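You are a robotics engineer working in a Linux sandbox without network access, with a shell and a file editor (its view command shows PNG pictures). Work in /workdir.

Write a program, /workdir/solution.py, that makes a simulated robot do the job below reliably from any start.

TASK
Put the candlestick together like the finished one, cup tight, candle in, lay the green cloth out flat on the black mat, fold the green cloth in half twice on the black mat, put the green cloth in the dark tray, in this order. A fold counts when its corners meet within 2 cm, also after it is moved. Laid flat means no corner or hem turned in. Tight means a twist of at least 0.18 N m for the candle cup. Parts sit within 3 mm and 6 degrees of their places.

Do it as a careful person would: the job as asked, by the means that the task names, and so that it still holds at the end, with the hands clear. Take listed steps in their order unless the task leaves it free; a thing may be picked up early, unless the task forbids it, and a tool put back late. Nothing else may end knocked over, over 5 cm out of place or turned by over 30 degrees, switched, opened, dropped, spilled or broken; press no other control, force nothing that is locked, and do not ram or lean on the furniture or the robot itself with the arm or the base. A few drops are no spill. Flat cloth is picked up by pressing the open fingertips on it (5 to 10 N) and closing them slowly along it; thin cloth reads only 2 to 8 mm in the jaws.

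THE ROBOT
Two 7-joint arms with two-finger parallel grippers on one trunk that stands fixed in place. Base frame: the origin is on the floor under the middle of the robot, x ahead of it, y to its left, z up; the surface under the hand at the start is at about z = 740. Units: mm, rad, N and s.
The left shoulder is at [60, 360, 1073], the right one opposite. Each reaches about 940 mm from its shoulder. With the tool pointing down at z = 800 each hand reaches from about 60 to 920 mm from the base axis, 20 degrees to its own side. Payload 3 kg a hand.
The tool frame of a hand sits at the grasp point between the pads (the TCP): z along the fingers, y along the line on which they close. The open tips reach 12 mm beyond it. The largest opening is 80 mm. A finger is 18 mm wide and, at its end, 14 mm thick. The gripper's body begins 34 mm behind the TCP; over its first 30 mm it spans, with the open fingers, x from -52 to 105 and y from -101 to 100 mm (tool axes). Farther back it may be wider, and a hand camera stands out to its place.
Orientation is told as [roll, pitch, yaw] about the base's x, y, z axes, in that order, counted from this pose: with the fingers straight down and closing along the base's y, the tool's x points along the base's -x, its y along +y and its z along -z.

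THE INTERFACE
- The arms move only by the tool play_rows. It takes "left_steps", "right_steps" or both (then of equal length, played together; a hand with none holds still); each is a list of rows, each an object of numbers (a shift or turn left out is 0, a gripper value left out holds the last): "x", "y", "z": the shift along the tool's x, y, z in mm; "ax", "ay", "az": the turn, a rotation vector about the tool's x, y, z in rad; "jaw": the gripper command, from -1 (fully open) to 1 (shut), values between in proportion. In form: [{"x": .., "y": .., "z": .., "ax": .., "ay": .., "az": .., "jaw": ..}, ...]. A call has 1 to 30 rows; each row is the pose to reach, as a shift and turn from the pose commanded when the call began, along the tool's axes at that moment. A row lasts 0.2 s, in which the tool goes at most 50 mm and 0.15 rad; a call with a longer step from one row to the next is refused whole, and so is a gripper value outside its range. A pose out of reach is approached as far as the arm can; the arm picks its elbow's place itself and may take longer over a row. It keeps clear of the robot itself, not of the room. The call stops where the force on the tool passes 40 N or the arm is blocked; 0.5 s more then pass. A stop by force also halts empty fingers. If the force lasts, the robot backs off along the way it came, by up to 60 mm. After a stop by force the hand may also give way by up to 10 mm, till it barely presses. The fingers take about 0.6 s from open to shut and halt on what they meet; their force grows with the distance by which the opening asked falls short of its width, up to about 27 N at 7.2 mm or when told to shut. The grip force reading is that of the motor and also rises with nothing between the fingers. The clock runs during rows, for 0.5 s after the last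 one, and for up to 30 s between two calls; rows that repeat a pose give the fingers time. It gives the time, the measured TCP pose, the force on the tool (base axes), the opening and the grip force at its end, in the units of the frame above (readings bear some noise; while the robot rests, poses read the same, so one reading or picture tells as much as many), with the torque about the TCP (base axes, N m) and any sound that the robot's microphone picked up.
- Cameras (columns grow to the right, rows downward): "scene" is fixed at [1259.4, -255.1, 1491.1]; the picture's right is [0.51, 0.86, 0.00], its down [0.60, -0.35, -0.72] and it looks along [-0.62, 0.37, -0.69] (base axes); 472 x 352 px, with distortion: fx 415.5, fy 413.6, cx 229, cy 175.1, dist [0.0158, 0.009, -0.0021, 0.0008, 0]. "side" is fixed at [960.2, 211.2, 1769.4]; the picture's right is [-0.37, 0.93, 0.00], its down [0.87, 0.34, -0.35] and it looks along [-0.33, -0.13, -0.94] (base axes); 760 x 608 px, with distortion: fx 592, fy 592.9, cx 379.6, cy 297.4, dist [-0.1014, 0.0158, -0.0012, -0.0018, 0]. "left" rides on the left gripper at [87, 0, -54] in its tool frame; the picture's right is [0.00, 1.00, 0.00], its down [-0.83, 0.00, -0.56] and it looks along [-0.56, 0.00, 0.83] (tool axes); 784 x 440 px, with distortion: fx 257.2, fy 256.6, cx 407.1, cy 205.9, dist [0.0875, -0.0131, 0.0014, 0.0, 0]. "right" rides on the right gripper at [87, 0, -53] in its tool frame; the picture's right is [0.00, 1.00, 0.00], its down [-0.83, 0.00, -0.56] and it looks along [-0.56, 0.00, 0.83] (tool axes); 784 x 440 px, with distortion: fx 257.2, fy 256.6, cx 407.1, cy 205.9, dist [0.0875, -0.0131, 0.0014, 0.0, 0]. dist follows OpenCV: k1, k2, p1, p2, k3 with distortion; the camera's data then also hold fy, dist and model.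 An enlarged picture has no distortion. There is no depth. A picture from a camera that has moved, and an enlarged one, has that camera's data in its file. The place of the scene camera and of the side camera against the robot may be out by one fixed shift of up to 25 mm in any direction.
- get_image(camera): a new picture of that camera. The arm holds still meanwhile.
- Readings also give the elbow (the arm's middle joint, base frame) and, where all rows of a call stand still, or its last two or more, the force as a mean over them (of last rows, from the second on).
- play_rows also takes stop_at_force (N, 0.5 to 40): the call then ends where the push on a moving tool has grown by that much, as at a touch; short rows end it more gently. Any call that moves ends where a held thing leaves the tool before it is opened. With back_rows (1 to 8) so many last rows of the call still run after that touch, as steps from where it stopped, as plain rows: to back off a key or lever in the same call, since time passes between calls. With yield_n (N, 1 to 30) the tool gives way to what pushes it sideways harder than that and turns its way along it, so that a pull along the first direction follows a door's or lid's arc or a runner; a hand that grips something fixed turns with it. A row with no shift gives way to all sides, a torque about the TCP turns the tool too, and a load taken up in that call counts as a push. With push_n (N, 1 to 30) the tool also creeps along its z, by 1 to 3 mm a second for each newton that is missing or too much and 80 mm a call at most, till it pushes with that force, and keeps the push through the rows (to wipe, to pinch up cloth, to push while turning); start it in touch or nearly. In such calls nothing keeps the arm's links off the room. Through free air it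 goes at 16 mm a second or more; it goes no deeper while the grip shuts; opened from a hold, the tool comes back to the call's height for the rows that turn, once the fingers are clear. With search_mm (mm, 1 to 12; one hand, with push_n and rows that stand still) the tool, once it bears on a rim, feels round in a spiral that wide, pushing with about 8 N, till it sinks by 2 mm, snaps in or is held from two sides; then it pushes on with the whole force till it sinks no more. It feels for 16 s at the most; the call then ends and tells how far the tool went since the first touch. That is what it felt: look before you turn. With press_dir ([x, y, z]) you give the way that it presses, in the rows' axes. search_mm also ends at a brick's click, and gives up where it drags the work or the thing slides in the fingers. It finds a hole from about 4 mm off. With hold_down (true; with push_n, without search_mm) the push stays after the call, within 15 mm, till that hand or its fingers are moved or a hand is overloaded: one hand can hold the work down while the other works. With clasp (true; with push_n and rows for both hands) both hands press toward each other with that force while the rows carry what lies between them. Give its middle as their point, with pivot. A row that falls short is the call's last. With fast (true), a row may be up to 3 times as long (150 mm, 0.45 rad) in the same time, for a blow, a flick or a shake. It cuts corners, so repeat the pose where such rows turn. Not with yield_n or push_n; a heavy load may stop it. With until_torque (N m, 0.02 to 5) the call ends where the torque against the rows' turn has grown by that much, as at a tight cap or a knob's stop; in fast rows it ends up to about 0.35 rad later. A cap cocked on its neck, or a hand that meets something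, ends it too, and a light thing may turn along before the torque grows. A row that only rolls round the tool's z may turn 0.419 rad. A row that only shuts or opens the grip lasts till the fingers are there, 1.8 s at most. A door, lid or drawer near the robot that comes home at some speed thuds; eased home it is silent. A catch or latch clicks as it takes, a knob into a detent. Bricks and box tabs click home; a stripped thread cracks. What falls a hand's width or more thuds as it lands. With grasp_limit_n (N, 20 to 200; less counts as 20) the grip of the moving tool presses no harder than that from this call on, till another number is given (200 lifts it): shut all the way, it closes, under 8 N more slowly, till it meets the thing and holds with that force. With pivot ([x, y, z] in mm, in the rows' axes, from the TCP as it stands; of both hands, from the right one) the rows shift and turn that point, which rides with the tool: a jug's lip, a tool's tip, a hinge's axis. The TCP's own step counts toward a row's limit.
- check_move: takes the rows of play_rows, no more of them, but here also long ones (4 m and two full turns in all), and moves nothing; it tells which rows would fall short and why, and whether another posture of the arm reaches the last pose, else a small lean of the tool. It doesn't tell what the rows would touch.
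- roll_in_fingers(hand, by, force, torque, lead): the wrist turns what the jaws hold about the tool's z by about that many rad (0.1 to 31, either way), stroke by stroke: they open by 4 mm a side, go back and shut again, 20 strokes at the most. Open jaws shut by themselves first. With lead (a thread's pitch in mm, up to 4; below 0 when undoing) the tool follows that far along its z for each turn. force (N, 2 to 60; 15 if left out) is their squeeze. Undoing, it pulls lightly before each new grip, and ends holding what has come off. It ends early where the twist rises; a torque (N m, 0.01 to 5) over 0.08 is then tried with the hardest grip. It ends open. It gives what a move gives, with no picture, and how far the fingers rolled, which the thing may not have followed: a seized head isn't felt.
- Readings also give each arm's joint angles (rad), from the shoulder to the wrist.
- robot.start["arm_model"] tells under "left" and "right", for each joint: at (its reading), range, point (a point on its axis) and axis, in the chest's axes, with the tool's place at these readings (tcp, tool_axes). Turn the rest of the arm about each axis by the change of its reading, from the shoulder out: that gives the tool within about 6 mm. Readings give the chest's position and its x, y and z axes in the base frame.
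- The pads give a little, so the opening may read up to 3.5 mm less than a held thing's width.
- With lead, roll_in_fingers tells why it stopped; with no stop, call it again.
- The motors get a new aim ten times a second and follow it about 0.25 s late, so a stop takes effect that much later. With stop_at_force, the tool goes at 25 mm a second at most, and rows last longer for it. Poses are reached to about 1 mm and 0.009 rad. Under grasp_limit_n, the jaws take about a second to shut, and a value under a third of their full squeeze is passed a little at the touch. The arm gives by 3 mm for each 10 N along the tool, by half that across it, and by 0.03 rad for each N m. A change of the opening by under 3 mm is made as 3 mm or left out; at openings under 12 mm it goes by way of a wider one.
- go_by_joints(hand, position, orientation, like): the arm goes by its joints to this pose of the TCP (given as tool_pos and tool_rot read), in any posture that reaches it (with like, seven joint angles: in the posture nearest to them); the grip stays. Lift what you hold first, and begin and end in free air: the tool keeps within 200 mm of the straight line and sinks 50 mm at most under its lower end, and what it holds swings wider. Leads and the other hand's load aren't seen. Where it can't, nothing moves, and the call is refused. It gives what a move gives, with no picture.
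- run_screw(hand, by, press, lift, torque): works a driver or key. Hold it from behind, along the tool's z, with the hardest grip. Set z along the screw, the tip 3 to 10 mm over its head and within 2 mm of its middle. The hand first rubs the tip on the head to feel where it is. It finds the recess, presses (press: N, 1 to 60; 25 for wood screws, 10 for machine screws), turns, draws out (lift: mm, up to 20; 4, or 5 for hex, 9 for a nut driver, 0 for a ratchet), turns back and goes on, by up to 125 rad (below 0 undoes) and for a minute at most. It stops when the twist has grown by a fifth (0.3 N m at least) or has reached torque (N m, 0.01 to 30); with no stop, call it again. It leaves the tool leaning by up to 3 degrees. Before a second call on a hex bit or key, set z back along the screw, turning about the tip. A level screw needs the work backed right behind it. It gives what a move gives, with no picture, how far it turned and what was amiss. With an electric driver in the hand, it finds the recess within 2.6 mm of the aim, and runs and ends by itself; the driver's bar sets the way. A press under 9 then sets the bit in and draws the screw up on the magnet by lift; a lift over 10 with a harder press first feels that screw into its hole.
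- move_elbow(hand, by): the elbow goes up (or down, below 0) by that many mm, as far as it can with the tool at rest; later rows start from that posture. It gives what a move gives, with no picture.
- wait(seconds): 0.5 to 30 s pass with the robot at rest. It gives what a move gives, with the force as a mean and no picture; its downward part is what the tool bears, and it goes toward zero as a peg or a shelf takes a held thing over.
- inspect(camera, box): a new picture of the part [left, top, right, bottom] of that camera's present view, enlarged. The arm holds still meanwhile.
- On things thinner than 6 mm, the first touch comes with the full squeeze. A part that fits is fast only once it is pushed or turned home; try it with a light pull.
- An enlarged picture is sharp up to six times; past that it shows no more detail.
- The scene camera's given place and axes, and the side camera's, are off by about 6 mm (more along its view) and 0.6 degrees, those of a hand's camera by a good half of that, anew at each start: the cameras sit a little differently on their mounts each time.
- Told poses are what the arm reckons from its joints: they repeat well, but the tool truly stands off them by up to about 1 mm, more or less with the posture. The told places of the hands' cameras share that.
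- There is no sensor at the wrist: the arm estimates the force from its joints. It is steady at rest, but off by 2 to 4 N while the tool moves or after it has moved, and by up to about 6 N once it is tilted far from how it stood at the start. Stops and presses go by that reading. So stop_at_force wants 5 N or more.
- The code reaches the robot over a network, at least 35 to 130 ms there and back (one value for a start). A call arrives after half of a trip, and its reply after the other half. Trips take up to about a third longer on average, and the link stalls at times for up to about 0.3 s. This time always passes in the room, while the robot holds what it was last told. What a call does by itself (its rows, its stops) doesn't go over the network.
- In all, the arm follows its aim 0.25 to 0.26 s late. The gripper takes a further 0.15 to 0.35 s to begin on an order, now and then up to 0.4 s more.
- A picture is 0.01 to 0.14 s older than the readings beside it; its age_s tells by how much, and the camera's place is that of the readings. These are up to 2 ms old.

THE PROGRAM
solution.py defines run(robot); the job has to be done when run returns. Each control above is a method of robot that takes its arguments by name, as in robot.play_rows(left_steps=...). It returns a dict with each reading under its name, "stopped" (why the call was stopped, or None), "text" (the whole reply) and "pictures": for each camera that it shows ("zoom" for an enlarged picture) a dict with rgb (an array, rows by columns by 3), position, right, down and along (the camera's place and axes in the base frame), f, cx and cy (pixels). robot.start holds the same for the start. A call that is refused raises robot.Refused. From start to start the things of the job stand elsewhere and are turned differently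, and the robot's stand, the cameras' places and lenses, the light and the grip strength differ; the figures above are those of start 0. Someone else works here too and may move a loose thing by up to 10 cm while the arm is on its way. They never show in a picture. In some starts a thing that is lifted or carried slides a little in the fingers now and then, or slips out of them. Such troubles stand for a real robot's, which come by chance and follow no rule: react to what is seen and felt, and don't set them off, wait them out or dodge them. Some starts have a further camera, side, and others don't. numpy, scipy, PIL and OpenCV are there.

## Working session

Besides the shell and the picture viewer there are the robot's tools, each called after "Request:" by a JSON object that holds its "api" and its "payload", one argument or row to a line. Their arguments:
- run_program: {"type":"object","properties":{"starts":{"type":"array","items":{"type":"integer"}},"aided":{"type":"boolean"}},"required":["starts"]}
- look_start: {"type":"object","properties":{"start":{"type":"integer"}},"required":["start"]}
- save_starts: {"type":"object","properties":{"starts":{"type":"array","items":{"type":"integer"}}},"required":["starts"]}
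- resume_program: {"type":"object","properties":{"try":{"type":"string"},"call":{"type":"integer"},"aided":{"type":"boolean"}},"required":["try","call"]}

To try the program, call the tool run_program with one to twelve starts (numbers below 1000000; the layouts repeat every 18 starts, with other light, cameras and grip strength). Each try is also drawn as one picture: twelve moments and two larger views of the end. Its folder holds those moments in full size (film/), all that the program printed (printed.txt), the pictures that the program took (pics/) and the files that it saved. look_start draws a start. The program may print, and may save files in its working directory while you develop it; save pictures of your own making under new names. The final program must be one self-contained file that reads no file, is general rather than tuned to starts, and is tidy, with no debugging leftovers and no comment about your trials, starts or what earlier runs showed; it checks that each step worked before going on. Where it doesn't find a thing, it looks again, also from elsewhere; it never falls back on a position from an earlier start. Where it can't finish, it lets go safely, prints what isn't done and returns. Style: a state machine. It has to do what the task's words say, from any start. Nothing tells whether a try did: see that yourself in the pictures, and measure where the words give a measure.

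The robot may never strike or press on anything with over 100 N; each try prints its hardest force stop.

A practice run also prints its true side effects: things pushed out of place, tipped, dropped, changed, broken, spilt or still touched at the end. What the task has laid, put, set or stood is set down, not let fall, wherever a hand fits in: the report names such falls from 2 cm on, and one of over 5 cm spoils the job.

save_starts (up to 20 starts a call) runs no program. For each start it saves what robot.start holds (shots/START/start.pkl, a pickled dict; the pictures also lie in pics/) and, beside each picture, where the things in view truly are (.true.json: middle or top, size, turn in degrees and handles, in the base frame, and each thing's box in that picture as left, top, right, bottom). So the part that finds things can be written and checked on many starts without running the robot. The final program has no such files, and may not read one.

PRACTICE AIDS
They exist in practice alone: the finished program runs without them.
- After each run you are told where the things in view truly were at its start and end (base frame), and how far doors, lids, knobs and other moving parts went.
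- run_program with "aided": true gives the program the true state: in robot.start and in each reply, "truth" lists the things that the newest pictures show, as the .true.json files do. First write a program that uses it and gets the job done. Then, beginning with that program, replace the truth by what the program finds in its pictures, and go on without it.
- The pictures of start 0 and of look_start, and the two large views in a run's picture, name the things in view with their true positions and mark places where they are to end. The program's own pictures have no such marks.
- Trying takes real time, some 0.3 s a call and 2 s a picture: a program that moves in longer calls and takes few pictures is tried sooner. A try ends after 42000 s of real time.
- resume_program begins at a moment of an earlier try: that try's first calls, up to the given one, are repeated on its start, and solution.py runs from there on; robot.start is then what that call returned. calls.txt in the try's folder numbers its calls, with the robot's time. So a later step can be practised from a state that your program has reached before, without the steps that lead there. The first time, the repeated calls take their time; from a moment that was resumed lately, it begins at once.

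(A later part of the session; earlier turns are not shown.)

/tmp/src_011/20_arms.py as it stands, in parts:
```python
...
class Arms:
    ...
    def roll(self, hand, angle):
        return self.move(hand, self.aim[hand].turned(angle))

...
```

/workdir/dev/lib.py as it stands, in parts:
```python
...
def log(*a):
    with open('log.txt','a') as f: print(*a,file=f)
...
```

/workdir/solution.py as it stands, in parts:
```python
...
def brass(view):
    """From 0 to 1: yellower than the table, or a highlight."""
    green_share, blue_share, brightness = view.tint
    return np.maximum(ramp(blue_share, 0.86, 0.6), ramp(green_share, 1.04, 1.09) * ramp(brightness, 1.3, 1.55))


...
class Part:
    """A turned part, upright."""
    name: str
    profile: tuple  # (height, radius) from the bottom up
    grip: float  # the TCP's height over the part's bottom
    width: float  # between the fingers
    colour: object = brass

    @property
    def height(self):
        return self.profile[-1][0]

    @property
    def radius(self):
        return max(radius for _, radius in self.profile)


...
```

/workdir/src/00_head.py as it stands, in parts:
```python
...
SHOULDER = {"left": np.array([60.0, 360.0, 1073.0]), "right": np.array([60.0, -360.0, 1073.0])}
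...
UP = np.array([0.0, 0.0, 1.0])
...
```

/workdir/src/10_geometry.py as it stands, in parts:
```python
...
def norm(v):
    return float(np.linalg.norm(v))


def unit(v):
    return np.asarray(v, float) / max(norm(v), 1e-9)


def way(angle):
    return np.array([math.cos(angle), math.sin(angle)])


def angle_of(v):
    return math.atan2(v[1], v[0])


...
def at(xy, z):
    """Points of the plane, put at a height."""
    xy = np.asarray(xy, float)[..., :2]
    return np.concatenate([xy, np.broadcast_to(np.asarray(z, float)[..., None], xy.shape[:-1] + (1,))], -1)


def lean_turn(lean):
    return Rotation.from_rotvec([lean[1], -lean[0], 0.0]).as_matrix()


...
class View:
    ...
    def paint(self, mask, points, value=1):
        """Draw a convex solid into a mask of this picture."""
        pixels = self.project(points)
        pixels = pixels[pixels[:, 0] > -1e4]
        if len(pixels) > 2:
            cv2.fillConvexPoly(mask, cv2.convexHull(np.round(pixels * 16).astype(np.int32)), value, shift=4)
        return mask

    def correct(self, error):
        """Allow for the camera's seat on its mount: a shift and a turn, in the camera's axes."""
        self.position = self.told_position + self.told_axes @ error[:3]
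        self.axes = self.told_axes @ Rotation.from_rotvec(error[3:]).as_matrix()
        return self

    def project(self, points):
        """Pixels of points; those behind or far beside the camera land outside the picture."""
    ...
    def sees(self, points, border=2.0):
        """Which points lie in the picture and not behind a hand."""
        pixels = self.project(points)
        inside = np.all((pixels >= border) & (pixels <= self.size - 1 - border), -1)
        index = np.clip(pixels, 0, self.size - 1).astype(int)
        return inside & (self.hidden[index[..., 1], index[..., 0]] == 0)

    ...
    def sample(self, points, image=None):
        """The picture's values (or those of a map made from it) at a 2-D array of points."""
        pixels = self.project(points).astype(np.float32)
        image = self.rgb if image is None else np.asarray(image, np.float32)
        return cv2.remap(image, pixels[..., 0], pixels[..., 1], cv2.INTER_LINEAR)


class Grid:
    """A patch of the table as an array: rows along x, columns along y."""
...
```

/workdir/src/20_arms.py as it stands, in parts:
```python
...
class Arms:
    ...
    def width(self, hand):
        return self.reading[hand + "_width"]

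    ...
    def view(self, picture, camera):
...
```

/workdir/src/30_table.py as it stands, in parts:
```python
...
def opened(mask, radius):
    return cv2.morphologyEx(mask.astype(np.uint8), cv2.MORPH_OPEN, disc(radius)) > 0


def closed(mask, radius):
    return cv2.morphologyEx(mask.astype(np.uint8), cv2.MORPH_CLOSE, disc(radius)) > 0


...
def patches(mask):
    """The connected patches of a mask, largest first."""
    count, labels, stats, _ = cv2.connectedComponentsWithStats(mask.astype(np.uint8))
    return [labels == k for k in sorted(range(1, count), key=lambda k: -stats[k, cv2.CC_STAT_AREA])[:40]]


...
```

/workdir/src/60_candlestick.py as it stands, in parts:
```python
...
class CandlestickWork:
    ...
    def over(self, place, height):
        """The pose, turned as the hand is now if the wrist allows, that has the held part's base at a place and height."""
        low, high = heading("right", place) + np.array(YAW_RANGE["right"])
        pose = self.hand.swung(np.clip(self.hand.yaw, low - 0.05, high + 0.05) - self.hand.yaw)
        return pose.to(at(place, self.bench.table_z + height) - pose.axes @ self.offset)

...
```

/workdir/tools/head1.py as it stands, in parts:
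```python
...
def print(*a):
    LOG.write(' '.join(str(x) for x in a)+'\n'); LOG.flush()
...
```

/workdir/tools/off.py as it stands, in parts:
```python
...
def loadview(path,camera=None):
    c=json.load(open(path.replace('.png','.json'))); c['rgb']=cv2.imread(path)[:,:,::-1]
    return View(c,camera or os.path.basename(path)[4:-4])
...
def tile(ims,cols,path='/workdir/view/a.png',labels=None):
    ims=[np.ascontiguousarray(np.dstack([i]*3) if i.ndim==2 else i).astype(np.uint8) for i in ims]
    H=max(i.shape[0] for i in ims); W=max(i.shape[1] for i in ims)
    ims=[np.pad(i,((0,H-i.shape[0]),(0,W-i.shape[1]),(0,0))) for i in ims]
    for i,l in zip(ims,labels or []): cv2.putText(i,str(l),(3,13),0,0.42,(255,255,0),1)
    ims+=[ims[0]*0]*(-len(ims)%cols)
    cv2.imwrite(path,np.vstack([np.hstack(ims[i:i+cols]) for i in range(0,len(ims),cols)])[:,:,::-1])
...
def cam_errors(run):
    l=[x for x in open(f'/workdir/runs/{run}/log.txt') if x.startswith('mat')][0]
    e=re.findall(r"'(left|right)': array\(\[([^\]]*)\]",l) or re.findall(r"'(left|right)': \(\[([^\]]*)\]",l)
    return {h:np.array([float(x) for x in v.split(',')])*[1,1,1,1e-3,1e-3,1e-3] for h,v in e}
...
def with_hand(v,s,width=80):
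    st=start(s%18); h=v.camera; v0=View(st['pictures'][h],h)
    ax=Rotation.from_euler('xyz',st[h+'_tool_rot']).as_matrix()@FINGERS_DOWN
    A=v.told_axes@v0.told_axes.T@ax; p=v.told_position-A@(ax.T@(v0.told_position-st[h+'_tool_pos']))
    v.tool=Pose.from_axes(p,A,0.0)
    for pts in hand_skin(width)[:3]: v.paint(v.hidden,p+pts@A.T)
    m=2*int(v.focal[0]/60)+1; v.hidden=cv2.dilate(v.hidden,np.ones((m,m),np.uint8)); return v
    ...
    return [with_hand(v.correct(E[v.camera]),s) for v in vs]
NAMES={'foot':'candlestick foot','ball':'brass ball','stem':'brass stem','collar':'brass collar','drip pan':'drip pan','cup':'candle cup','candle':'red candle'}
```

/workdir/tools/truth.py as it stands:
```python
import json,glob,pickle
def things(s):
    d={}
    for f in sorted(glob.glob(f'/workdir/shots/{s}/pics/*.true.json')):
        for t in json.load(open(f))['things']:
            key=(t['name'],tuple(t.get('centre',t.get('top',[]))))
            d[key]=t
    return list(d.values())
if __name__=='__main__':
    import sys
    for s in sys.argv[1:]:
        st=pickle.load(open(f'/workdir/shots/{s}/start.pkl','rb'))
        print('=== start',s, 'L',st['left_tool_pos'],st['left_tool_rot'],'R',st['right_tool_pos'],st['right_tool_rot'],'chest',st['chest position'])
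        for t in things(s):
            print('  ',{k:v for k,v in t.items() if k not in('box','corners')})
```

```bash
cd /workdir/runs; for k in 1 8 9 11 17; do echo == $k; grep -B2 -A2 search_mm 013_start$k/log.txt | grep -v inspect | sed -E 's/ rt=[0-9]+//' | cut -c1-260; done; echo; grep -h "stop_at_force': 7" 013_start{2,4,7}/log.txt | sed -E 's/ rt=[0-9]+//' | cut -c1-210
```

```text
== 1
SIGHT 71 foot 0 z908 yaw-1.45 fit 0.86 at 605.21 -390.11 moved 0.33 0.50 truth [605.0, -390.0, 810.0] 0
  #72 play_rows {'stop_at_force': 7.0} t=115.8 |r n15 [604.9, -390.2, 897.5] [0.0, -0.004, -1.449] F[-1.2, 0.6, -0.3] T[-0.02, -0.16, 0.08] w35.6 g42.1 >> stopped in row 5 (right hand): the force on the tool changed by as much as was asked; the commanded pose 
  #73 play_rows {'push_n': 8.0, 'search_mm': 5.0} t=136.4 |r n2 [605.1, -396.1, 846.8] [0.002, -0.005, -1.447] F[3.5, 0.4, 5.3] T[0.03, 0.18, -0.04] w35.6 g42.1 >> the right tool went since the first touch: [-0.1, -6.0, 0.0]
  #74 play_rows {'stop_at_force': 7.0} t=137.2 |r n1 [604.0, -396.6, 846.6] [0.0, -0.004, -1.447] F[1.0, 0.7, -0.9] T[0.03, 0.03, 0.0] w35.6 g41.8
< lower t=137.2 None 89.2 
== 8
SIGHT 141 foot 3 z907 yaw0.63 fit 0.67 at 603.89 -390.29 moved 0.00 0.50 truth [604.0, -390.0, 810.0] 0
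  #142 play_rows {'stop_at_force': 7.0} t=208.7 |r n9 [604.4, -390.8, 895.9] [-0.002, 0.002, 0.634] F[0.5, 0.7, -3.8] T[0.08, 0.09, -0.08] w51.6 g42.4 >> stopped in row 5 (right hand): the force on the tool changed by as much as was asked; the commanded pose n
  #143 play_rows {'push_n': 8.0, 'search_mm': 5.0} t=227.1 |r n2 [599.3, -388.1, 875.6] [-0.004, 0.002, 0.632] F[-2.0, -6.4, 7.1] T[0.17, 0.03, -0.01] w51.2 g41.1 >> the right tool went since the first touch: [-5.2, 2.3, -0.6]
  #144 play_rows {'stop_at_force': 7.0} t=227.9 |r n1 [599.3, -388.2, 875.5] [-0.002, 0.0, 0.63] F[-2.5, -6.6, 9.2] T[0.19, 0.03, -0.01] w51.2 g41.1
< lower t=227.9 None 119.4 
== 9
SIGHT 122 foot 2 z907 yaw2.89 fit 0.83 at 612.17 -390.13 moved 0.17 0.17 truth [611.0, -390.0, 810.0] 0
  #123 play_rows {'stop_at_force': 7.0} t=191.1 |r n13 [612.6, -390.0, 895.1] [0.002, -0.003, 2.89] F[-0.5, -1.7, -0.2] T[0.24, -0.15, -0.07] w27.4 g24.3 >> stopped in row 5 (right hand): the force on the tool changed by as much as was asked; the commanded pos
  #124 play_rows {'push_n': 8.0, 'search_mm': 5.0} t=210.4 |r n2 [607.0, -389.2, 857.3] [0.005, 0.002, 2.889] F[-0.2, -6.3, 7.9] T[0.08, 0.05, 0.03] w27.4 g23.6 >> the right tool went since the first touch: [-5.6, 0.7, -2.4]
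  #125 play_rows {'stop_at_force': 7.0} t=211.4 |r n1 [607.1, -389.1, 857.3] [0.005, 0.002, 2.889] F[-0.2, -6.0, 7.9] T[0.09, 0.03, 0.03] w27.4 g23.9
< lower t=211.4 None 101.5 
== 11
SIGHT 125 foot 2 z907 yaw2.86 fit 0.80 at 606.38 -389.70 moved 0.17 0.33 truth [606.0, -389.0, 810.0] 0
  #126 play_rows {'stop_at_force': 7.0} t=197.6 |r n13 [606.9, -390.1, 895.2] [-0.004, 0.0, 2.866] F[-0.5, 0.7, 0.0] T[0.18, -0.06, 0.11] w27.9 g34.0 >> stopped in row 5 (right hand): the force on the tool changed by as much as was asked; the commanded pose no
  #127 play_rows {'push_n': 8.0, 'search_mm': 5.0} t=217.0 |r n2 [603.9, -395.1, 857.9] [-0.004, 0.007, 2.857] F[3.3, -3.2, 8.4] T[0.18, -0.19, 0.03] w27.4 g34.2 >> the right tool went since the first touch: [-2.9, -5.4, -2.1]
  #128 play_rows {'stop_at_force': 7.0} t=217.7 |r n1 [603.8, -395.1, 857.9] [-0.004, 0.007, 2.857] F[3.6, -3.3, 8.2] T[0.18, -0.16, 0.03] w27.4 g34.1
< lower t=217.7 None 102.0 
== 17
SIGHT 304 foot 5 z997 yaw3.08 fit 0.60 at 610.20 -391.81 moved 0.00 0.00 truth [611.0, -391.0, 810.0] 0
  #305 play_rows {'stop_at_force': 7.0} t=443.6 |r n9 [610.6, -392.1, 986.3] [-0.002, 0.0, 3.079] F[1.5, -3.3, 1.2] T[0.14, 0.09, -0.19] w21.0 g41.8 >> stopped in row 5 (right hand): the force on the tool changed by as much as was asked; the commanded pose now
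  #306 play_rows {'push_n': 8.0, 'search_mm': 5.0} t=446.9 |r n2 [609.8, -391.1, 964.9] [-0.002, -0.01, 3.079] F[1.3, -3.3, 1.3] T[0.26, 0.18, -0.1] w21.0 g41.9 >> the right tool went since the first touch: [-0.3, 0.4, -19.0] / stopped in row 2 (right hand): i
  #307 play_rows {'stop_at_force': 7.0} t=447.6 |r n1 [609.8, -391.1, 964.9] [-0.002, -0.01, 3.079] F[0.8, -3.2, 3.5] T[0.26, 0.2, -0.1] w21.0 g42.0
< lower t=447.6 None 144.7 

  #67 play_rows {'stop_at_force': 7.0} t=114.7 |r n15 [605.0, -389.9, 850.8] [-0.002, 0.0, -1.419] F[-0.1, -1.2, -1.5] T[0.28, -0.19, -0.08] w34.6 g26.3
  #87 play_rows {'stop_at_force': 7.0} t=143.2 |r n22 [605.0, -390.0, 850.5] [0.0, -0.002, -1.124] F[-1.2, -0.9, -0.9] T[0.28, -0.12, 0.02] w22.8 g25.9
  #120 play_rows {'stop_at_force': 7.0} t=192.1 |r n13 [605.2, -391.3, 858.6] [0.002, 0.0, 2.88] F[-1.0, -1.1, 3.1] T[0.27, -0.07, 0.06] w27.3 g26.1
  #138 play_rows {'stop_at_force': 7.0} t=213.4 |r n9 [605.7, -391.2, 875.7] [0.0, 0.002, -2.991] F[-2.2, -0.2, 3.8] T[0.08, -0.08, -0.03] w52.9 g26.4
  #191 play_rows {'stop_at_force': 7.0} t=287.6 |r n6 [605.8, -390.9, 903.0] [0.003, 0.0, -2.993] F[-2.1, 0.4, 0.4] T[-0.13, -0.28, -0.03] w29.8 g26.0 >> stopped in row 6 (right hand): the force on the tool cha
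  #311 play_rows {'stop_at_force': 7.0} t=466.3 |r n9 [619.2, -388.7, 965.2] [0.004, 0.0, -3.019] F[-1.6, 0.4, 2.4] T[-0.03, 0.06, 0.0] w20.8 g25.9
  #88 play_rows {'stop_at_force': 7.0} t=137.3 |r n15 [605.3, -389.8, 850.4] [0.0, -0.004, -0.042] F[0.9, -2.3, -0.1] T[0.19, 0.07, 0.19] w34.0 g29.8
  #107 play_rows {'stop_at_force': 7.0} t=160.8 |r n23 [606.0, -390.4, 850.1] [0.002, 0.002, -0.881] F[-0.5, -0.8, 0.9] T[0.0, -0.11, 0.24] w23.2 g30.2
  #146 play_rows {'stop_at_force': 7.0} t=211.6 |r n13 [605.7, -389.7, 859.3] [-0.002, 0.0, 3.04] F[0.5, -1.7, 2.4] T[0.13, -0.06, 0.18] w27.2 g30.3 >> stopped in row 13 (right hand): the force on the tool chan
  #169 play_rows {'stop_at_force': 7.0} t=236.6 |r n9 [606.0, -390.2, 875.4] [0.0, 0.0, 3.101] F[0.0, -1.6, 2.8] T[0.14, 0.02, 0.17] w53.6 g30.4 >> stopped in row 9 (right hand): the force on the tool changed b
  #187 play_rows {'stop_at_force': 7.0} t=257.2 |r n6 [606.1, -389.7, 902.8] [0.004, -0.002, -2.993] F[0.7, -0.1, 2.2] T[0.05, 0.09, 0.23] w29.2 g29.8 >> stopped in row 6 (right hand): the force on the tool cha
  #338 play_rows {'stop_at_force': 7.0} t=475.9 |r n9 [607.9, -388.6, 964.8] [0.0, 0.0, -2.962] F[0.0, -1.5, 5.8] T[0.03, 0.14, 0.16] w20.8 g30.2
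  #69 play_rows {'stop_at_force': 7.0} t=112.2 |r n15 [605.2, -391.0, 849.7] [0.0, 0.0, -1.085] F[0.5, 0.8, 0.6] T[-0.17, 0.17, 0.04] w35.5 g23.8
  #89 play_rows {'stop_at_force': 7.0} t=139.3 |r n23 [605.6, -391.6, 849.6] [0.002, 0.0, -1.157] F[0.0, 0.8, 1.4] T[-0.12, 0.07, -0.03] w23.7 g24.6
  #124 play_rows {'stop_at_force': 7.0} t=190.2 |r n13 [606.1, -391.6, 859.4] [0.002, 0.002, 3.044] F[-0.3, -0.3, 3.1] T[-0.1, 0.02, -0.05] w27.4 g23.2 >> stopped in row 13 (right hand): the force on the tool c
  #144 play_rows {'stop_at_force': 7.0} t=212.9 |r n9 [606.4, -391.5, 876.2] [-0.002, 0.002, 3.14] F[-0.9, -0.3, 3.1] T[-0.11, 0.01, -0.02] w51.1 g23.7 >> stopped in row 9 (right hand): the force on the tool ch
  #167 play_rows {'stop_at_force': 7.0} t=247.9 |r n6 [606.4, -391.3, 902.5] [-0.002, 0.0, -2.995] F[2.6, -1.3, 1.4] T[-0.01, 0.16, -0.06] w30.0 g24.0 >> stopped in row 6 (right hand): the force on the tool cha
  #300 play_rows {'stop_at_force': 7.0} t=438.6 |r n9 [607.3, -388.9, 964.9] [0.0, 0.002, -2.946] F[-1.6, 0.2, 4.8] T[0.13, -0.07, 0.13] w20.7 g23.5
```

```bash
cd /workdir; cp -r src /tmp/src_before_fallen
cat > src/40_parts.py <<'E'
# ---------------------------------------------------------------------------------------------------------------
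# Seeing the candlestick's parts
# ---------------------------------------------------------------------------------------------------------------

def ramp(values, low, high):
    return np.clip((values - low) / (high - low), 0.0, 1.0)


def brass(view):
    """From 0 to 1: yellower than the table, or a highlight."""
    green_share, blue_share, brightness = view.tint
    return np.maximum(ramp(blue_share, 0.86, 0.6), ramp(green_share, 1.04, 1.09) * ramp(brightness, 1.3, 1.55))


def wax(view):
    green_share, blue_share, _ = view.tint
    return ramp(green_share, 0.8, 0.45) * ramp(blue_share, 0.65, 0.82)


@functools.lru_cache(maxsize=40)
def blurred(colour, view, pixels):
    return cv2.GaussianBlur(colour(view), (0, 0), pixels)


@dataclass(frozen=True)
class Part:
    """A turned part."""
    name: str
    profile: tuple  # (height, radius) from the bottom up
    grip: float  # the TCP's height over the part's bottom
    width: float  # between the fingers
    falls: tuple = ()  # the tilts at which it may come to rest after a fall
    waist: tuple = ()  # the grip and the width when it has fallen
    colour: object = brass

    @property
    def height(self):
        return self.profile[-1][0]

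    @property
    def radius(self):
        return max(radius for _, radius in self.profile)

    @property
    def reversible(self):
        return self.profile[0][1] == self.profile[-1][1]


ON_SIDE, UPSIDE_DOWN = math.pi / 2, math.pi
FOOT = Part("foot", ((0, 46), (5, 46), (12, 36), (24, 12), (28, 12)), 122.0, 6.0)
BALL = Part("ball", ((0, 9), (3, 13.5), (8, 17), (13, 18), (18, 17), (23, 13.5), (26, 9)), 17.0, 35.0,
            (ON_SIDE - 0.15,), (13.0, 35.0))
STEM = Part("stem", ((0, 12), (4, 12), (8, 8), (42, 8), (46, 12), (50, 12)), 47.0, 23.5, (ON_SIDE,), (26.0, 16.0))
COLLAR = Part("collar", ((0, 9), (3, 14.5), (13, 14.5), (16, 9)), 15.0, 28.5, (ON_SIDE,), (8.0, 28.5))
PAN = Part("drip pan", ((0, 10.5), (5, 14), (10.5, 27), (17, 27)), 16.0, 52.5, (UPSIDE_DOWN,), (11.5, 52.5))
CUP = Part("cup", ((0, 7.5), (3, 8), (10, 13.3), (33, 13.6), (36, 15)), 28.0, 29.0,
           (ON_SIDE - 0.06, UPSIDE_DOWN), (22.0, 28.0))
CANDLE = Part("candle", ((0, 10.5), (88, 10.5), (94, 5)), 80.0, 21.0, (ON_SIDE,), (68.0, 21.0), wax)
PARTS = (FOOT, BALL, STEM, COLLAR, PAN, CUP, CANDLE)
ROD_RADIUS, ROD_TOP, WICK_TOP = 3.0, 141.0, 100.0


def rings(profile, count):
    circle = np.array([way(angle) for angle in np.linspace(0, 2 * math.pi, count, endpoint=False)])
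    return np.array([at(radius * circle, float(height)) for height, radius in profile])


class Stance:
    """How a part rests: the spot under its middle, and its lean, a level vector toward which its bottom points."""

    def __init__(self, part, spot, lean=(0.0, 0.0)):
        self.part, self.spot, self.lean = part, np.array(spot, float), np.array(lean, float)
        self.place, self.tilt = self.spot[:2], norm(self.lean)
        self.turn = lean_turn(self.lean)
        shape = rings(part.profile, 24) @ self.turn.T
        self.base = self.spot - at(self.turn[:2, 2] * part.height / 2, shape[..., 2].min())
        self.points = self.base + shape

    def on_axis(self, height):
        return self.base + height * self.turn[:, 2]

    def swung(self, angle):
        return Stance(self.part, self.spot, self.tilt * way(angle_of(self.lean) + angle))


def silhouette(view, stance):
    """Points on the outline of a part as a camera sees it, counted from its spot, and which way is out at each."""
    profile = stance.part.profile
    points = rings(profile, 72)
    outward = at(rings([(0, 1)], 72)[0], 0.0)
    closed_profile = np.array([(profile[0][0], 0.0), *profile, (profile[-1][0], 0.0)], float)
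    rise, spread = np.diff(closed_profile, axis=0).T
    normals = rise[:, None, None] * outward - spread[:, None, None] * UP
    eye = (view.position - stance.base) @ stance.turn
    facing = (normals * (eye - points[[0, *range(len(points))]])).sum(-1)
    round_about = np.cross(UP, outward)
    marks = [(points[i, k], round_about[k], unit(normals[i, k]) + unit(normals[i + 1, k]))
             for i, k in zip(*np.nonzero(facing[:-1] * facing[1:] < 0))
             if k % max(1, round(25.0 / profile[i][1])) == 0]
    for i, k in zip(*np.nonzero((facing * np.roll(facing, -1, 1))[1:-1] < 0)):
        low, high = points[i, k], points[i + 1, k]
        marks += [(low + share * (high - low), high - low, normals[i + 1, k])
                  for share in np.arange(1.0, norm(high - low), 3.0) / norm(high - low)]
    edge, tangents, hints = map(np.array, zip(*marks))
    out = np.cross(tangents, eye - edge)
    out *= (np.sign((out * hints).sum(1)) / np.linalg.norm(out, axis=1))[:, None]
    edge, out, points = stance.base + edge @ stance.turn.T, out @ stance.turn.T, stance.base + points @ stance.turn.T
    mask = np.zeros(view.rgb.shape[:2], np.uint8)
    for pair in zip(points, points[1:]):
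        view.paint(mask, np.concatenate(pair))
    clear = max(1.0, 2.0 * norm(eye) / view.focal[0])
    outer = view.sample((edge + clear * out)[None], mask)[0] < 0.5
    return edge[outer] - stance.spot, out[outer]


def agreement(view, colour, outline, spots, blur):
    """For each of these spots: how well the picture's colour edges follow the outline, up to 1; None if unseen."""
    offsets, out = outline
    shown = view.sees(spots.mean(0) + offsets, 4)
    if shown.sum() < max(8, 0.5 * len(shown)):
        return None
    pixel = norm(view.position - spots[0]) / view.focal[0]
    gap = max(blur, 1.3 * pixel)
    smooth = blurred(colour, view, round(0.5 * gap / pixel, 1))
    points = spots[:, None] + offsets[shown]
    return (view.sample(points - gap * out[shown], smooth) - view.sample(points + gap * out[shown], smooth)).mean(1)


def locate(views, stance, reach):
    """How well a part fits the pictures (up to 1) and where, looked for up to reach from where it is guessed."""
    lattice = at(np.array(list(itertools.product(range(-4, 5), repeat=2)), float), 0.0)
    outlines = [(view, silhouette(view, stance)) for view in views if view.sees(stance.spot + 5.0 * UP)]
    spot, step = stance.spot, reach / 4
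    while step > 0.06:
        spots = spot + step * lattice
        scores = [agreement(view, stance.part.colour, outline, spots, max(step, 0.8)) for view, outline in outlines]
        scores = [score for score in scores if score is not None]
        if not scores:
            return 0.0, stance
        mean = np.mean(scores, 0)
        spot, step = spots[np.argmax(mean)], step / 3
    return float(mean.max()), Stance(stance.part, spot, stance.lean)


def best_fit(views, stances, reach):
    return max((locate(views, stance, reach) for stance in stances), key=lambda fitted: fitted[0])


def locate_any_way_up(views, part, spot, reach):
    """Like locate, for a part that may have fallen over."""
    leans = [tilt * way(angle) for tilt in (0.0, *part.falls)
             for angle in ((0.0,) if tilt in (0.0, UPSIDE_DOWN) else np.linspace(0, 2 * math.pi, 21, endpoint=False))]
    fit, stance = best_fit(views, [Stance(part, spot, lean) for lean in leans], reach)
    for step in (0.1, 0.04):
        angles = (0.0,) if stance.tilt in (0.0, UPSIDE_DOWN) else (-step, 0.0, step, math.pi)
        fit, stance = best_fit(views, [stance.swung(angle) for angle in angles], 2.0)
    return fit, stance


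def find_parts(views, parts, table_z):
    """The stances of these parts within the right hand's reach; those not seen are left out."""
    grid = Grid((500, -750), (1050, 450), 2.0)
    points = at(grid.xy, table_z + 9.0)
    shown = np.array([view.sees(points) for view in views])
    near = np.linalg.norm(grid.xy - SHOULDER["right"][:2], axis=-1) < 940.0
    found = {}

    def share_out(fits, enough):
        scores = np.array([[fit for fit, _ in row] for row in fits], ndmin=2)
        for i, k in zip(*linear_sum_assignment(scores, maximize=True)):
            fit, stance = fits[i][k]
            if fit > enough:
                found[stance.part] = stance

    for colour in (brass, wax):
        votes = np.array([view.sample(points, closed(colour(view) > 0.6, 2)) for view in views]) * shown
        solid = ndimage.binary_fill_holes((votes.sum(0) > np.maximum(0.7 * shown.sum(0), 1.5)) & near)
        depth = ndimage.gaussian_filter(ndimage.distance_transform_edt(solid), 1.0)
        peaks = (depth == ndimage.maximum_filter(depth, 11)) & (depth > 2.0)
        spots = at(grid.xy[peaks][np.argsort(-depth[peaks])[:14]], table_z)
        wanted = [part for part in parts if part.colour is colour]
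        share_out([[locate(views, Stance(part, spot), 6.0) for spot in spots] for part in wanted], 0.58)
        for stance in found.values():
            solid &= np.linalg.norm(grid.xy - stance.place, axis=-1) > stance.part.radius + 2.0
        spots = [at(grid.xy[patch].mean(0), table_z) for patch in patches(opened(solid, 2))[:6]]
        share_out([[locate_any_way_up(views, part, spot, 6.0) for spot in spots]
                   for part in wanted if part not in found], 0.42)
    return found
E
cat > /tmp/t6.py <<'E'
exec(open('/workdir/tools/off.py').read())
import time
def pics(run,kind): return sorted(glob.glob(f'/workdir/runs/{run}/pics/*_{kind}.png'))
inner=locate
for s in map(int,sys.argv[1:]):
    run=f'013_start{s}'; E=cam_errors(run); T={t['name']:t for t in things(s) if 'centre' in t}
    fs=pics(run,'right')
    sets=[fs[2:7]]+([fs[-6:-1]] if s in(0,1,5) else [])
    for k,f in enumerate(sets):
        vs=[with_hand(loadview(x).correct(E['right']),s) for x in f]
        parts=list(PARTS)
        if k: 
            parts={0:[FOOT,PAN,CUP,CANDLE],1:[FOOT,PAN,CUP,CANDLE],5:[FOOT,STEM,COLLAR,PAN,CUP,CANDLE]}[s]
        t=time.time(); F=find_parts(vs,parts,740.); t=time.time()-t
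        print(s,k,f'{t:.1f}s',' | '.join(f"{p.name} {locate(vs,st,2.)[0]:.2f} "+(f"e{norm(st.place-T[NAMES[p.name]]['centre'][:2]):.1f}" if not k else f'{st.place}')+(f' lean{st.lean}' if st.tilt else '') for p,st in F.items()),'MISSING',[p.name for p in parts if p not in F])
E
cd /tmp; (python /tmp/t6.py 0 1 5 2 3 4 > /tmp/o1 2>&1 &) ; python /tmp/t6.py 6 7 8 9 11 17; sleep 8; cat /tmp/o1
```

```text
6 0 1.9s foot 0.69 e1.1 | ball 0.77 e0.5 | stem 0.62 e0.9 | collar 0.72 e1.1 | drip pan 0.71 e1.3 | cup 0.60 e0.2 | candle 0.65 e0.6 MISSING []
7 0 1.8s foot 0.70 e0.7 | ball 0.66 e0.5 | stem 0.66 e0.7 | collar 0.62 e1.1 | drip pan 0.81 e0.6 | cup 0.71 e1.5 | candle 0.65 e1.5 MISSING []
8 0 2.1s foot 0.73 e0.5 | ball 0.75 e0.7 | stem 0.74 e0.8 | collar 0.74 e0.6 | drip pan 0.83 e0.5 | cup 0.62 e1.1 | candle 0.75 e0.2 MISSING []
9 0 1.8s foot 0.66 e2.2 | ball 0.69 e1.2 | stem 0.76 e2.2 | collar 0.61 e2.4 | drip pan 0.71 e1.2 | cup 0.66 e1.9 | candle 0.69 e2.5 MISSING []
11 0 1.6s foot 0.72 e1.1 | ball 0.77 e0.2 | stem 0.73 e0.4 | collar 0.74 e1.1 | drip pan 0.80 e0.8 | cup 0.63 e0.2 | candle 0.72 e0.8 MISSING []
17 0 5.0s foot 0.71 e2.3 | ball 0.71 e0.8 | stem 0.65 e0.6 | collar 0.71 e2.3 | drip pan 0.77 e1.2 | cup 0.56 e1.3 | candle 0.76 e1.0 MISSING []
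```

```bash
sleep 15; cat /tmp/o1; cat > /tmp/t7.py <<'E'
exec(open('/workdir/tools/off.py').read())
import time
P={p.name:p for p in PARTS}
for s in map(int,sys.argv[1:]):
    run=f'013_start{s}'; E=cam_errors(run); out=[]
    for l in open(f'/workdir/runs/{run}/log.txt'):
        m=re.match(r'SIGHT (\d+) (.*) (\d) z(\d+) .* fit (\S+) at (\S+) (\S+)',l)
        if not m or m[2]=='foot' or int(m[4])<950: continue
        f=glob.glob(f'/workdir/runs/{run}/pics/{int(m[1]):03d}_zoom.png')
        if not f: continue
        v=with_hand(loadview(f[0],'right').correct(E['right']),s,44); p=P[m[2]]; spot=np.array([float(m[6]),float(m[7]),740])
        t=time.time(); up=locate([v],Stance(p,spot),14.)[0]
        alt=[max(locate([v],Stance(p,spot,tilt*way(a)),14.)[0] for a in ([0] if tilt>3 else np.arange(0,6.28,.3))) for tilt in p.falls]
        out.append(f"{p.name[:6]} {up:.2f}/"+'/'.join(f'{a:.2f}' for a in alt))
    print(s,' '.join(out),f'{time.time()-t:.1f}s')
E
ls /workdir/runs/013_start2/pics | head -24 | tr '\n' ' '; cd /tmp; (python /tmp/t7.py 0 1 5 2 3 4 > /tmp/o1 2>&1 &) ; python /tmp/t7.py 6 7 8 9 11 17; sleep 2; cat /tmp/o1
```

```text
0 0 2.2s foot 0.76 e0.8 | ball 0.78 e0.3 | stem 0.71 e0.6 | collar 0.79 e1.6 | drip pan 0.75 e0.3 | cup 0.59 e1.2 | candle 0.76 e0.4 MISSING []
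0 1 1.2s foot 0.73 [ 606.83 -393.17] | cup 0.70 [ 700.67 -283.5 ] | drip pan 0.88 [ 635.58 -294.46] lean[3.14 0.  ] | candle 0.79 [ 771.17 -264.67] MISSING []
1 0 3.9s foot 0.69 e1.3 | ball 0.69 e1.3 | stem 0.71 e1.1 | collar 0.69 e1.6 | drip pan 0.72 e1.5 | cup 0.52 e0.4 | candle 0.70 e0.7 MISSING []
1 1 4.3s foot 0.72 [ 604.83 -400.33] | drip pan 0.84 [ 615.71 -151.13] lean[3.14 0.  ] | cup 0.49 [ 784.26 -312.31] | candle 0.78 [ 770.67 -261.33] MISSING []
5 0 1.6s foot 0.71 e1.0 | ball 0.79 e0.5 | stem 0.77 e0.5 | collar 0.74 e1.1 | drip pan 0.78 e1.0 | cup 0.71 e1.7 | candle 0.76 e4.4 MISSING []
5 1 5.0s foot 0.75 [ 605.83 -391.5 ] | collar 0.82 [ 885.5  -165.17] | drip pan 0.81 [ 640.83 -238.67] | cup 0.75 [ 818.   -265.67] | stem 0.67 [ 718.38 -225.8 ] lean[-0.87  1.31] | candle 0.76 [ 935.5  -218.17] MISSING []
2 0 1.7s foot 0.70 e0.4 | ball 0.73 e0.9 | stem 0.70 e0.9 | collar 0.63 e1.5 | drip pan 0.76 e0.9 | cup 0.66 e1.8 | candle 0.75 e0.2 MISSING []
3 0 1.8s foot 0.67 e0.7 | ball 0.69 e0.8 | stem 0.70 e1.1 | collar 0.71 e0.2 | drip pan 0.76 e0.8 | cup 0.60 e1.4 | candle 0.71 e1.8 MISSING []
4 0 1.9s foot 0.71 e1.4 | ball 0.78 e0.5 | stem 0.71 e0.6 | collar 0.77 e1.1 | drip pan 0.74 e1.5 | cup 0.68 e1.5 | candle 0.72 e1.4 MISSING []
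000_left.json 000_left.png 000_right.json 000_right.png 000_scene.json 000_scene.png 000_side.json 000_side.png 002_left.json 002_left.png 003_right.json 003_right.png 008_left.json 008_left.png 012_left.json 012_left.png 021_right.json 021_right.png 024_right.json 024_right.png 026_right.json 026_right.png 028_right.json 028_right.png 6 collar 0.00/0.00 cup 0.00/0.00/0.00 candle 0.77/0.30 0.2s
7  0.2s
8  0.2s
9  0.2s
11  0.2s
17  0.2s
0 stem 0.00/0.00 0.0s
1  0.0s
5 stem 0.00/0.00 0.0s
2  0.0s
3  0.0s
4  0.0s
```

```bash
cat > /tmp/t7.py <<'E'
exec(open('/workdir/tools/off.py').read())
import time
P={p.name:p for p in PARTS}
for s in map(int,sys.argv[1:]):
    run=f'013_start{s}'; E=cam_errors(run); out=[]
    for l,f in zip([l for l in open(f'/workdir/runs/{run}/log.txt') if l.startswith('SIGHT')],sorted(glob.glob(f'/workdir/runs/{run}/pics/*_zoom.png'))):
        m=re.match(r'SIGHT (\d+) (.*) (\d) z(\d+) .* fit (\S+) at (\S+) (\S+)',l)
        if not m or m[2]=='foot' or int(m[4])<950: continue
        v=with_hand(loadview(f,'right').correct(E['right']),s,44); p=P[m[2]]; spot=np.array([float(m[6]),float(m[7]),740])
        t=time.time(); up=locate([v],Stance(p,spot),14.)[0]
        alt=[max(locate([v],Stance(p,spot,tilt*way(a)),14.)[0] for a in ([0] if tilt>3 else np.arange(0,6.28,.3))) for tilt in p.falls]
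        out.append(f"{p.name[:4]} {up:.2f}/"+'/'.join(f'{a:.2f}' for a in alt))
    print(s,' '.join(out),f'{time.time()-t:.1f}s')
E
cd /tmp; (python /tmp/t7.py 0 1 5 2 3 4 > /tmp/o1 2>&1 &) ; python /tmp/t7.py 6 7 8 9 11 17; sleep 2; cat /tmp/o1
```

```text
6 ball 0.92/0.64 stem 0.92/0.20 coll 0.90/0.32 coll 0.93/0.42 drip 0.94/0.40 cup 0.59/0.29/0.35 cand 0.77/0.30 cand 0.77/0.30 cand 0.77/0.31 0.2s
7 ball 0.94/0.63 stem 0.93/0.20 coll 0.89/0.36 coll 0.93/0.42 drip 0.95/0.44 cup 0.58/0.27/0.35 cand 0.87/0.20 cand 0.80/0.32 0.1s
8 ball 0.93/0.65 stem 0.94/0.21 coll 0.92/0.42 coll 0.91/0.39 drip 0.94/0.42 cup 0.57/0.29/0.34 cand 0.81/0.31 cand 0.77/0.34 0.1s
9 ball 0.93/0.65 stem 0.92/0.20 coll 0.89/0.31 coll 0.92/0.41 drip 0.94/0.42 cup 0.60/0.29/0.36 cand 0.82/0.29 cand 0.78/0.34 0.1s
11 ball 0.94/0.62 stem 0.94/0.20 coll 0.90/0.30 coll 0.93/0.40 drip 0.94/0.43 cup 0.63/0.28/0.35 cand 0.78/0.30 0.1s
17 ball 0.95/0.61 stem 0.95/0.20 coll 0.92/0.31 coll 0.91/0.34 coll 0.94/0.42 drip 0.95/0.43 cup 0.58/0.28/0.33 cand 0.81/0.25 0.1s
0 ball 0.95/0.63 stem 0.95/0.20 cand 0.84/0.31 coll 0.91/0.37 coll 0.93/0.42 drip 0.95/0.46 0.0s
1 ball 0.95/0.64 stem 0.94/0.22 coll 0.89/0.31 coll 0.94/0.42 drip 0.94/0.44 0.0s
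5 ball 0.94/0.63 ball 0.94/0.63 stem 0.94/0.20 0.2s
2 ball 0.93/0.65 stem 0.93/0.20 coll 0.90/0.31 coll 0.92/0.40 drip 0.94/0.43 cand 0.79/0.35 cup 0.69/0.46/0.46 cup 0.67/0.28/0.33 cand 0.79/0.34 0.1s
3 ball 0.96/0.65 stem 0.95/0.20 coll 0.89/0.37 coll 0.94/0.41 drip 0.94/0.44 cup 0.71/0.28/0.34 cand 0.86/0.21 cand 0.80/0.28 cand 0.80/0.27 0.1s
4 ball 0.94/0.63 stem 0.95/0.20 coll 0.88/0.34 coll 0.93/0.41 drip 0.95/0.45 cup 0.68/0.30/0.36 cand 0.83/0.27 cand 0.79/0.32 0.2s
```

```bash
cat > /tmp/t8.py <<'E'
exec(open('/workdir/tools/off.py').read())
P={p.name:p for p in PARTS}; ims=[]
for s,want in ((8,'cup'),(8,'foot 5')):
    run=f'013_start{s}'; E=cam_errors(run); n=0
    for l,f in zip([l for l in open(f'/workdir/runs/{run}/log.txt') if l.startswith('SIGHT')],sorted(glob.glob(f'/workdir/runs/{run}/pics/*_zoom.png'))):
        m=re.match(r'SIGHT (\d+) (.*) (\d) z(\d+) .* fit (\S+) at (\S+) (\S+)',l)
        if want not in l or n>=(2 if want=='cup' else 1): continue
        n+=1
        v=with_hand(loadview(f,'right').correct(E['right']),s,44); p=P[m[2]]; spot=np.array([float(m[6]),float(m[7]),740])
        fit,st=locate([v],Stance(p,spot),4.); o,_=silhouette(v,st); im=v.rgb.copy()
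        px=v.project(st.spot+o)
        for q in px: cv2.circle(im,tuple(np.round(q).astype(int)),1,(0,0,255),-1)
        c=px.mean(0).astype(int); x0=np.clip(c[0]-200,0,im.shape[1]-400); y0=np.clip(c[1]-200,0,im.shape[0]-400)
        ims+=[im[y0:y0+400,x0:x0+400],(255*brass(v))[y0:y0+400,x0:x0+400]]
tile(ims[0::2]+ims[1::2],3)
E
python /tmp/t8.py
```

```text
(no output)
```

View /workdir/view/a.png

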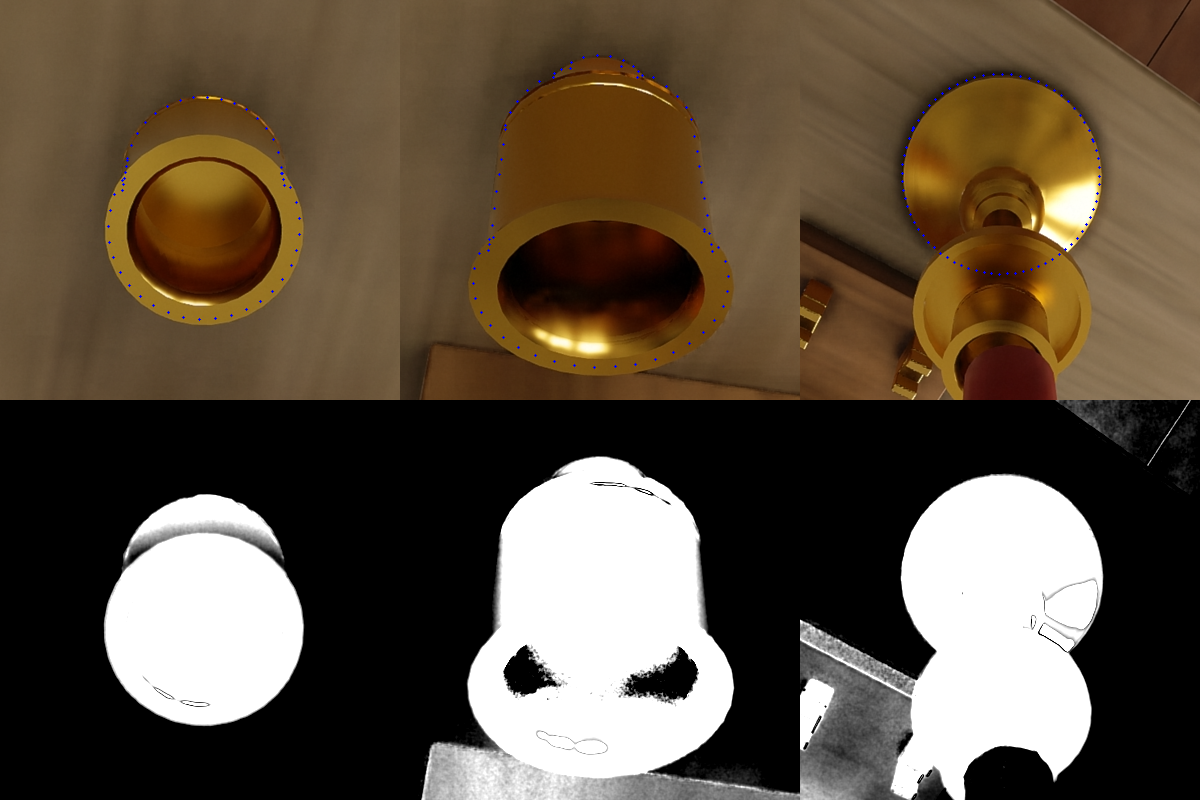

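```bash
cat > /tmp/t9.py <<'E'
exec(open('/workdir/tools/off.py').read())
from scipy.optimize import minimize
P={p.name:p for p in PARTS}; want=sys.argv[1]; V=[]
for s in (2,4,7,8,11):
    run=f'013_start{s}'; E=cam_errors(run); n=0
    for l,f in zip([l for l in open(f'/workdir/runs/{run}/log.txt') if l.startswith('SIGHT')],sorted(glob.glob(f'/workdir/runs/{run}/pics/*_zoom.png'))):
        m=re.match(r'SIGHT (\d+) (.*) (\d) z(\d+) .* fit (\S+) at (\S+) (\S+)',l)
        if m[2]==want and n<2: n+=1; V.append((with_hand(loadview(f,'right').correct(E['right']),s,44),np.array([float(m[6]),float(m[7]),740])))
if want=='cup':
    mk=lambda x:((0,x[0]),(3,x[1]),(x[2],x[3]),(x[4],x[5]),(x[6],x[7])); x=np.array([7.5,8,10,13.3,33,13.6,36,15.5])
else:
    mk=lambda x:((0,x[0]),(x[1],x[2]),(x[3],x[4])); x=np.array([10.5,88,10.5,94,5])
def score(x): return [locate([v],Stance(dataclasses.replace(P[want],profile=mk(x)),p),2.5)[0] for v,p in V]
best=np.mean(score(x)); print(best)
for step in (1,.5,.25):
  for rep in range(2):
    for i in range(len(x)):
        for d in (1,-1):
            while True:
                y=x.copy(); y[i]+=d*step*(1 if x[i]<20 and not(want=='cup' and i==2) else 2); sc=np.mean(score(y))
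                if sc>best+2e-3: x,best=y,sc
                else: break
print(want,mk(x),best,np.array(score(x)))
E
cd /tmp; (python /tmp/t9.py cup > /tmp/o1 2>&1 &) ; python /tmp/t9.py candle; sleep 20; cat /tmp/o1
```

```text
0.7879725456237793
candle ((0, np.float64(10.5)), (np.float64(90.0), np.float64(10.5)), (np.float64(94.0), np.float64(5.0))) 0.8177041947841645 [0.81 0.8  0.83 0.79 0.87 0.87 0.83 0.79 0.81 0.78]
0.8026965081691741
cup ((0, np.float64(8.0)), (3, np.float64(8.0)), (np.float64(11.5), np.float64(14.05)), (np.float64(29.0), np.float64(13.1)), (np.float64(36.5), np.float64(15.5))) 0.8657994925975799 [0.9  0.67 0.92 0.9  0.87 0.89 0.89 0.83 0.89 0.9 ]
```

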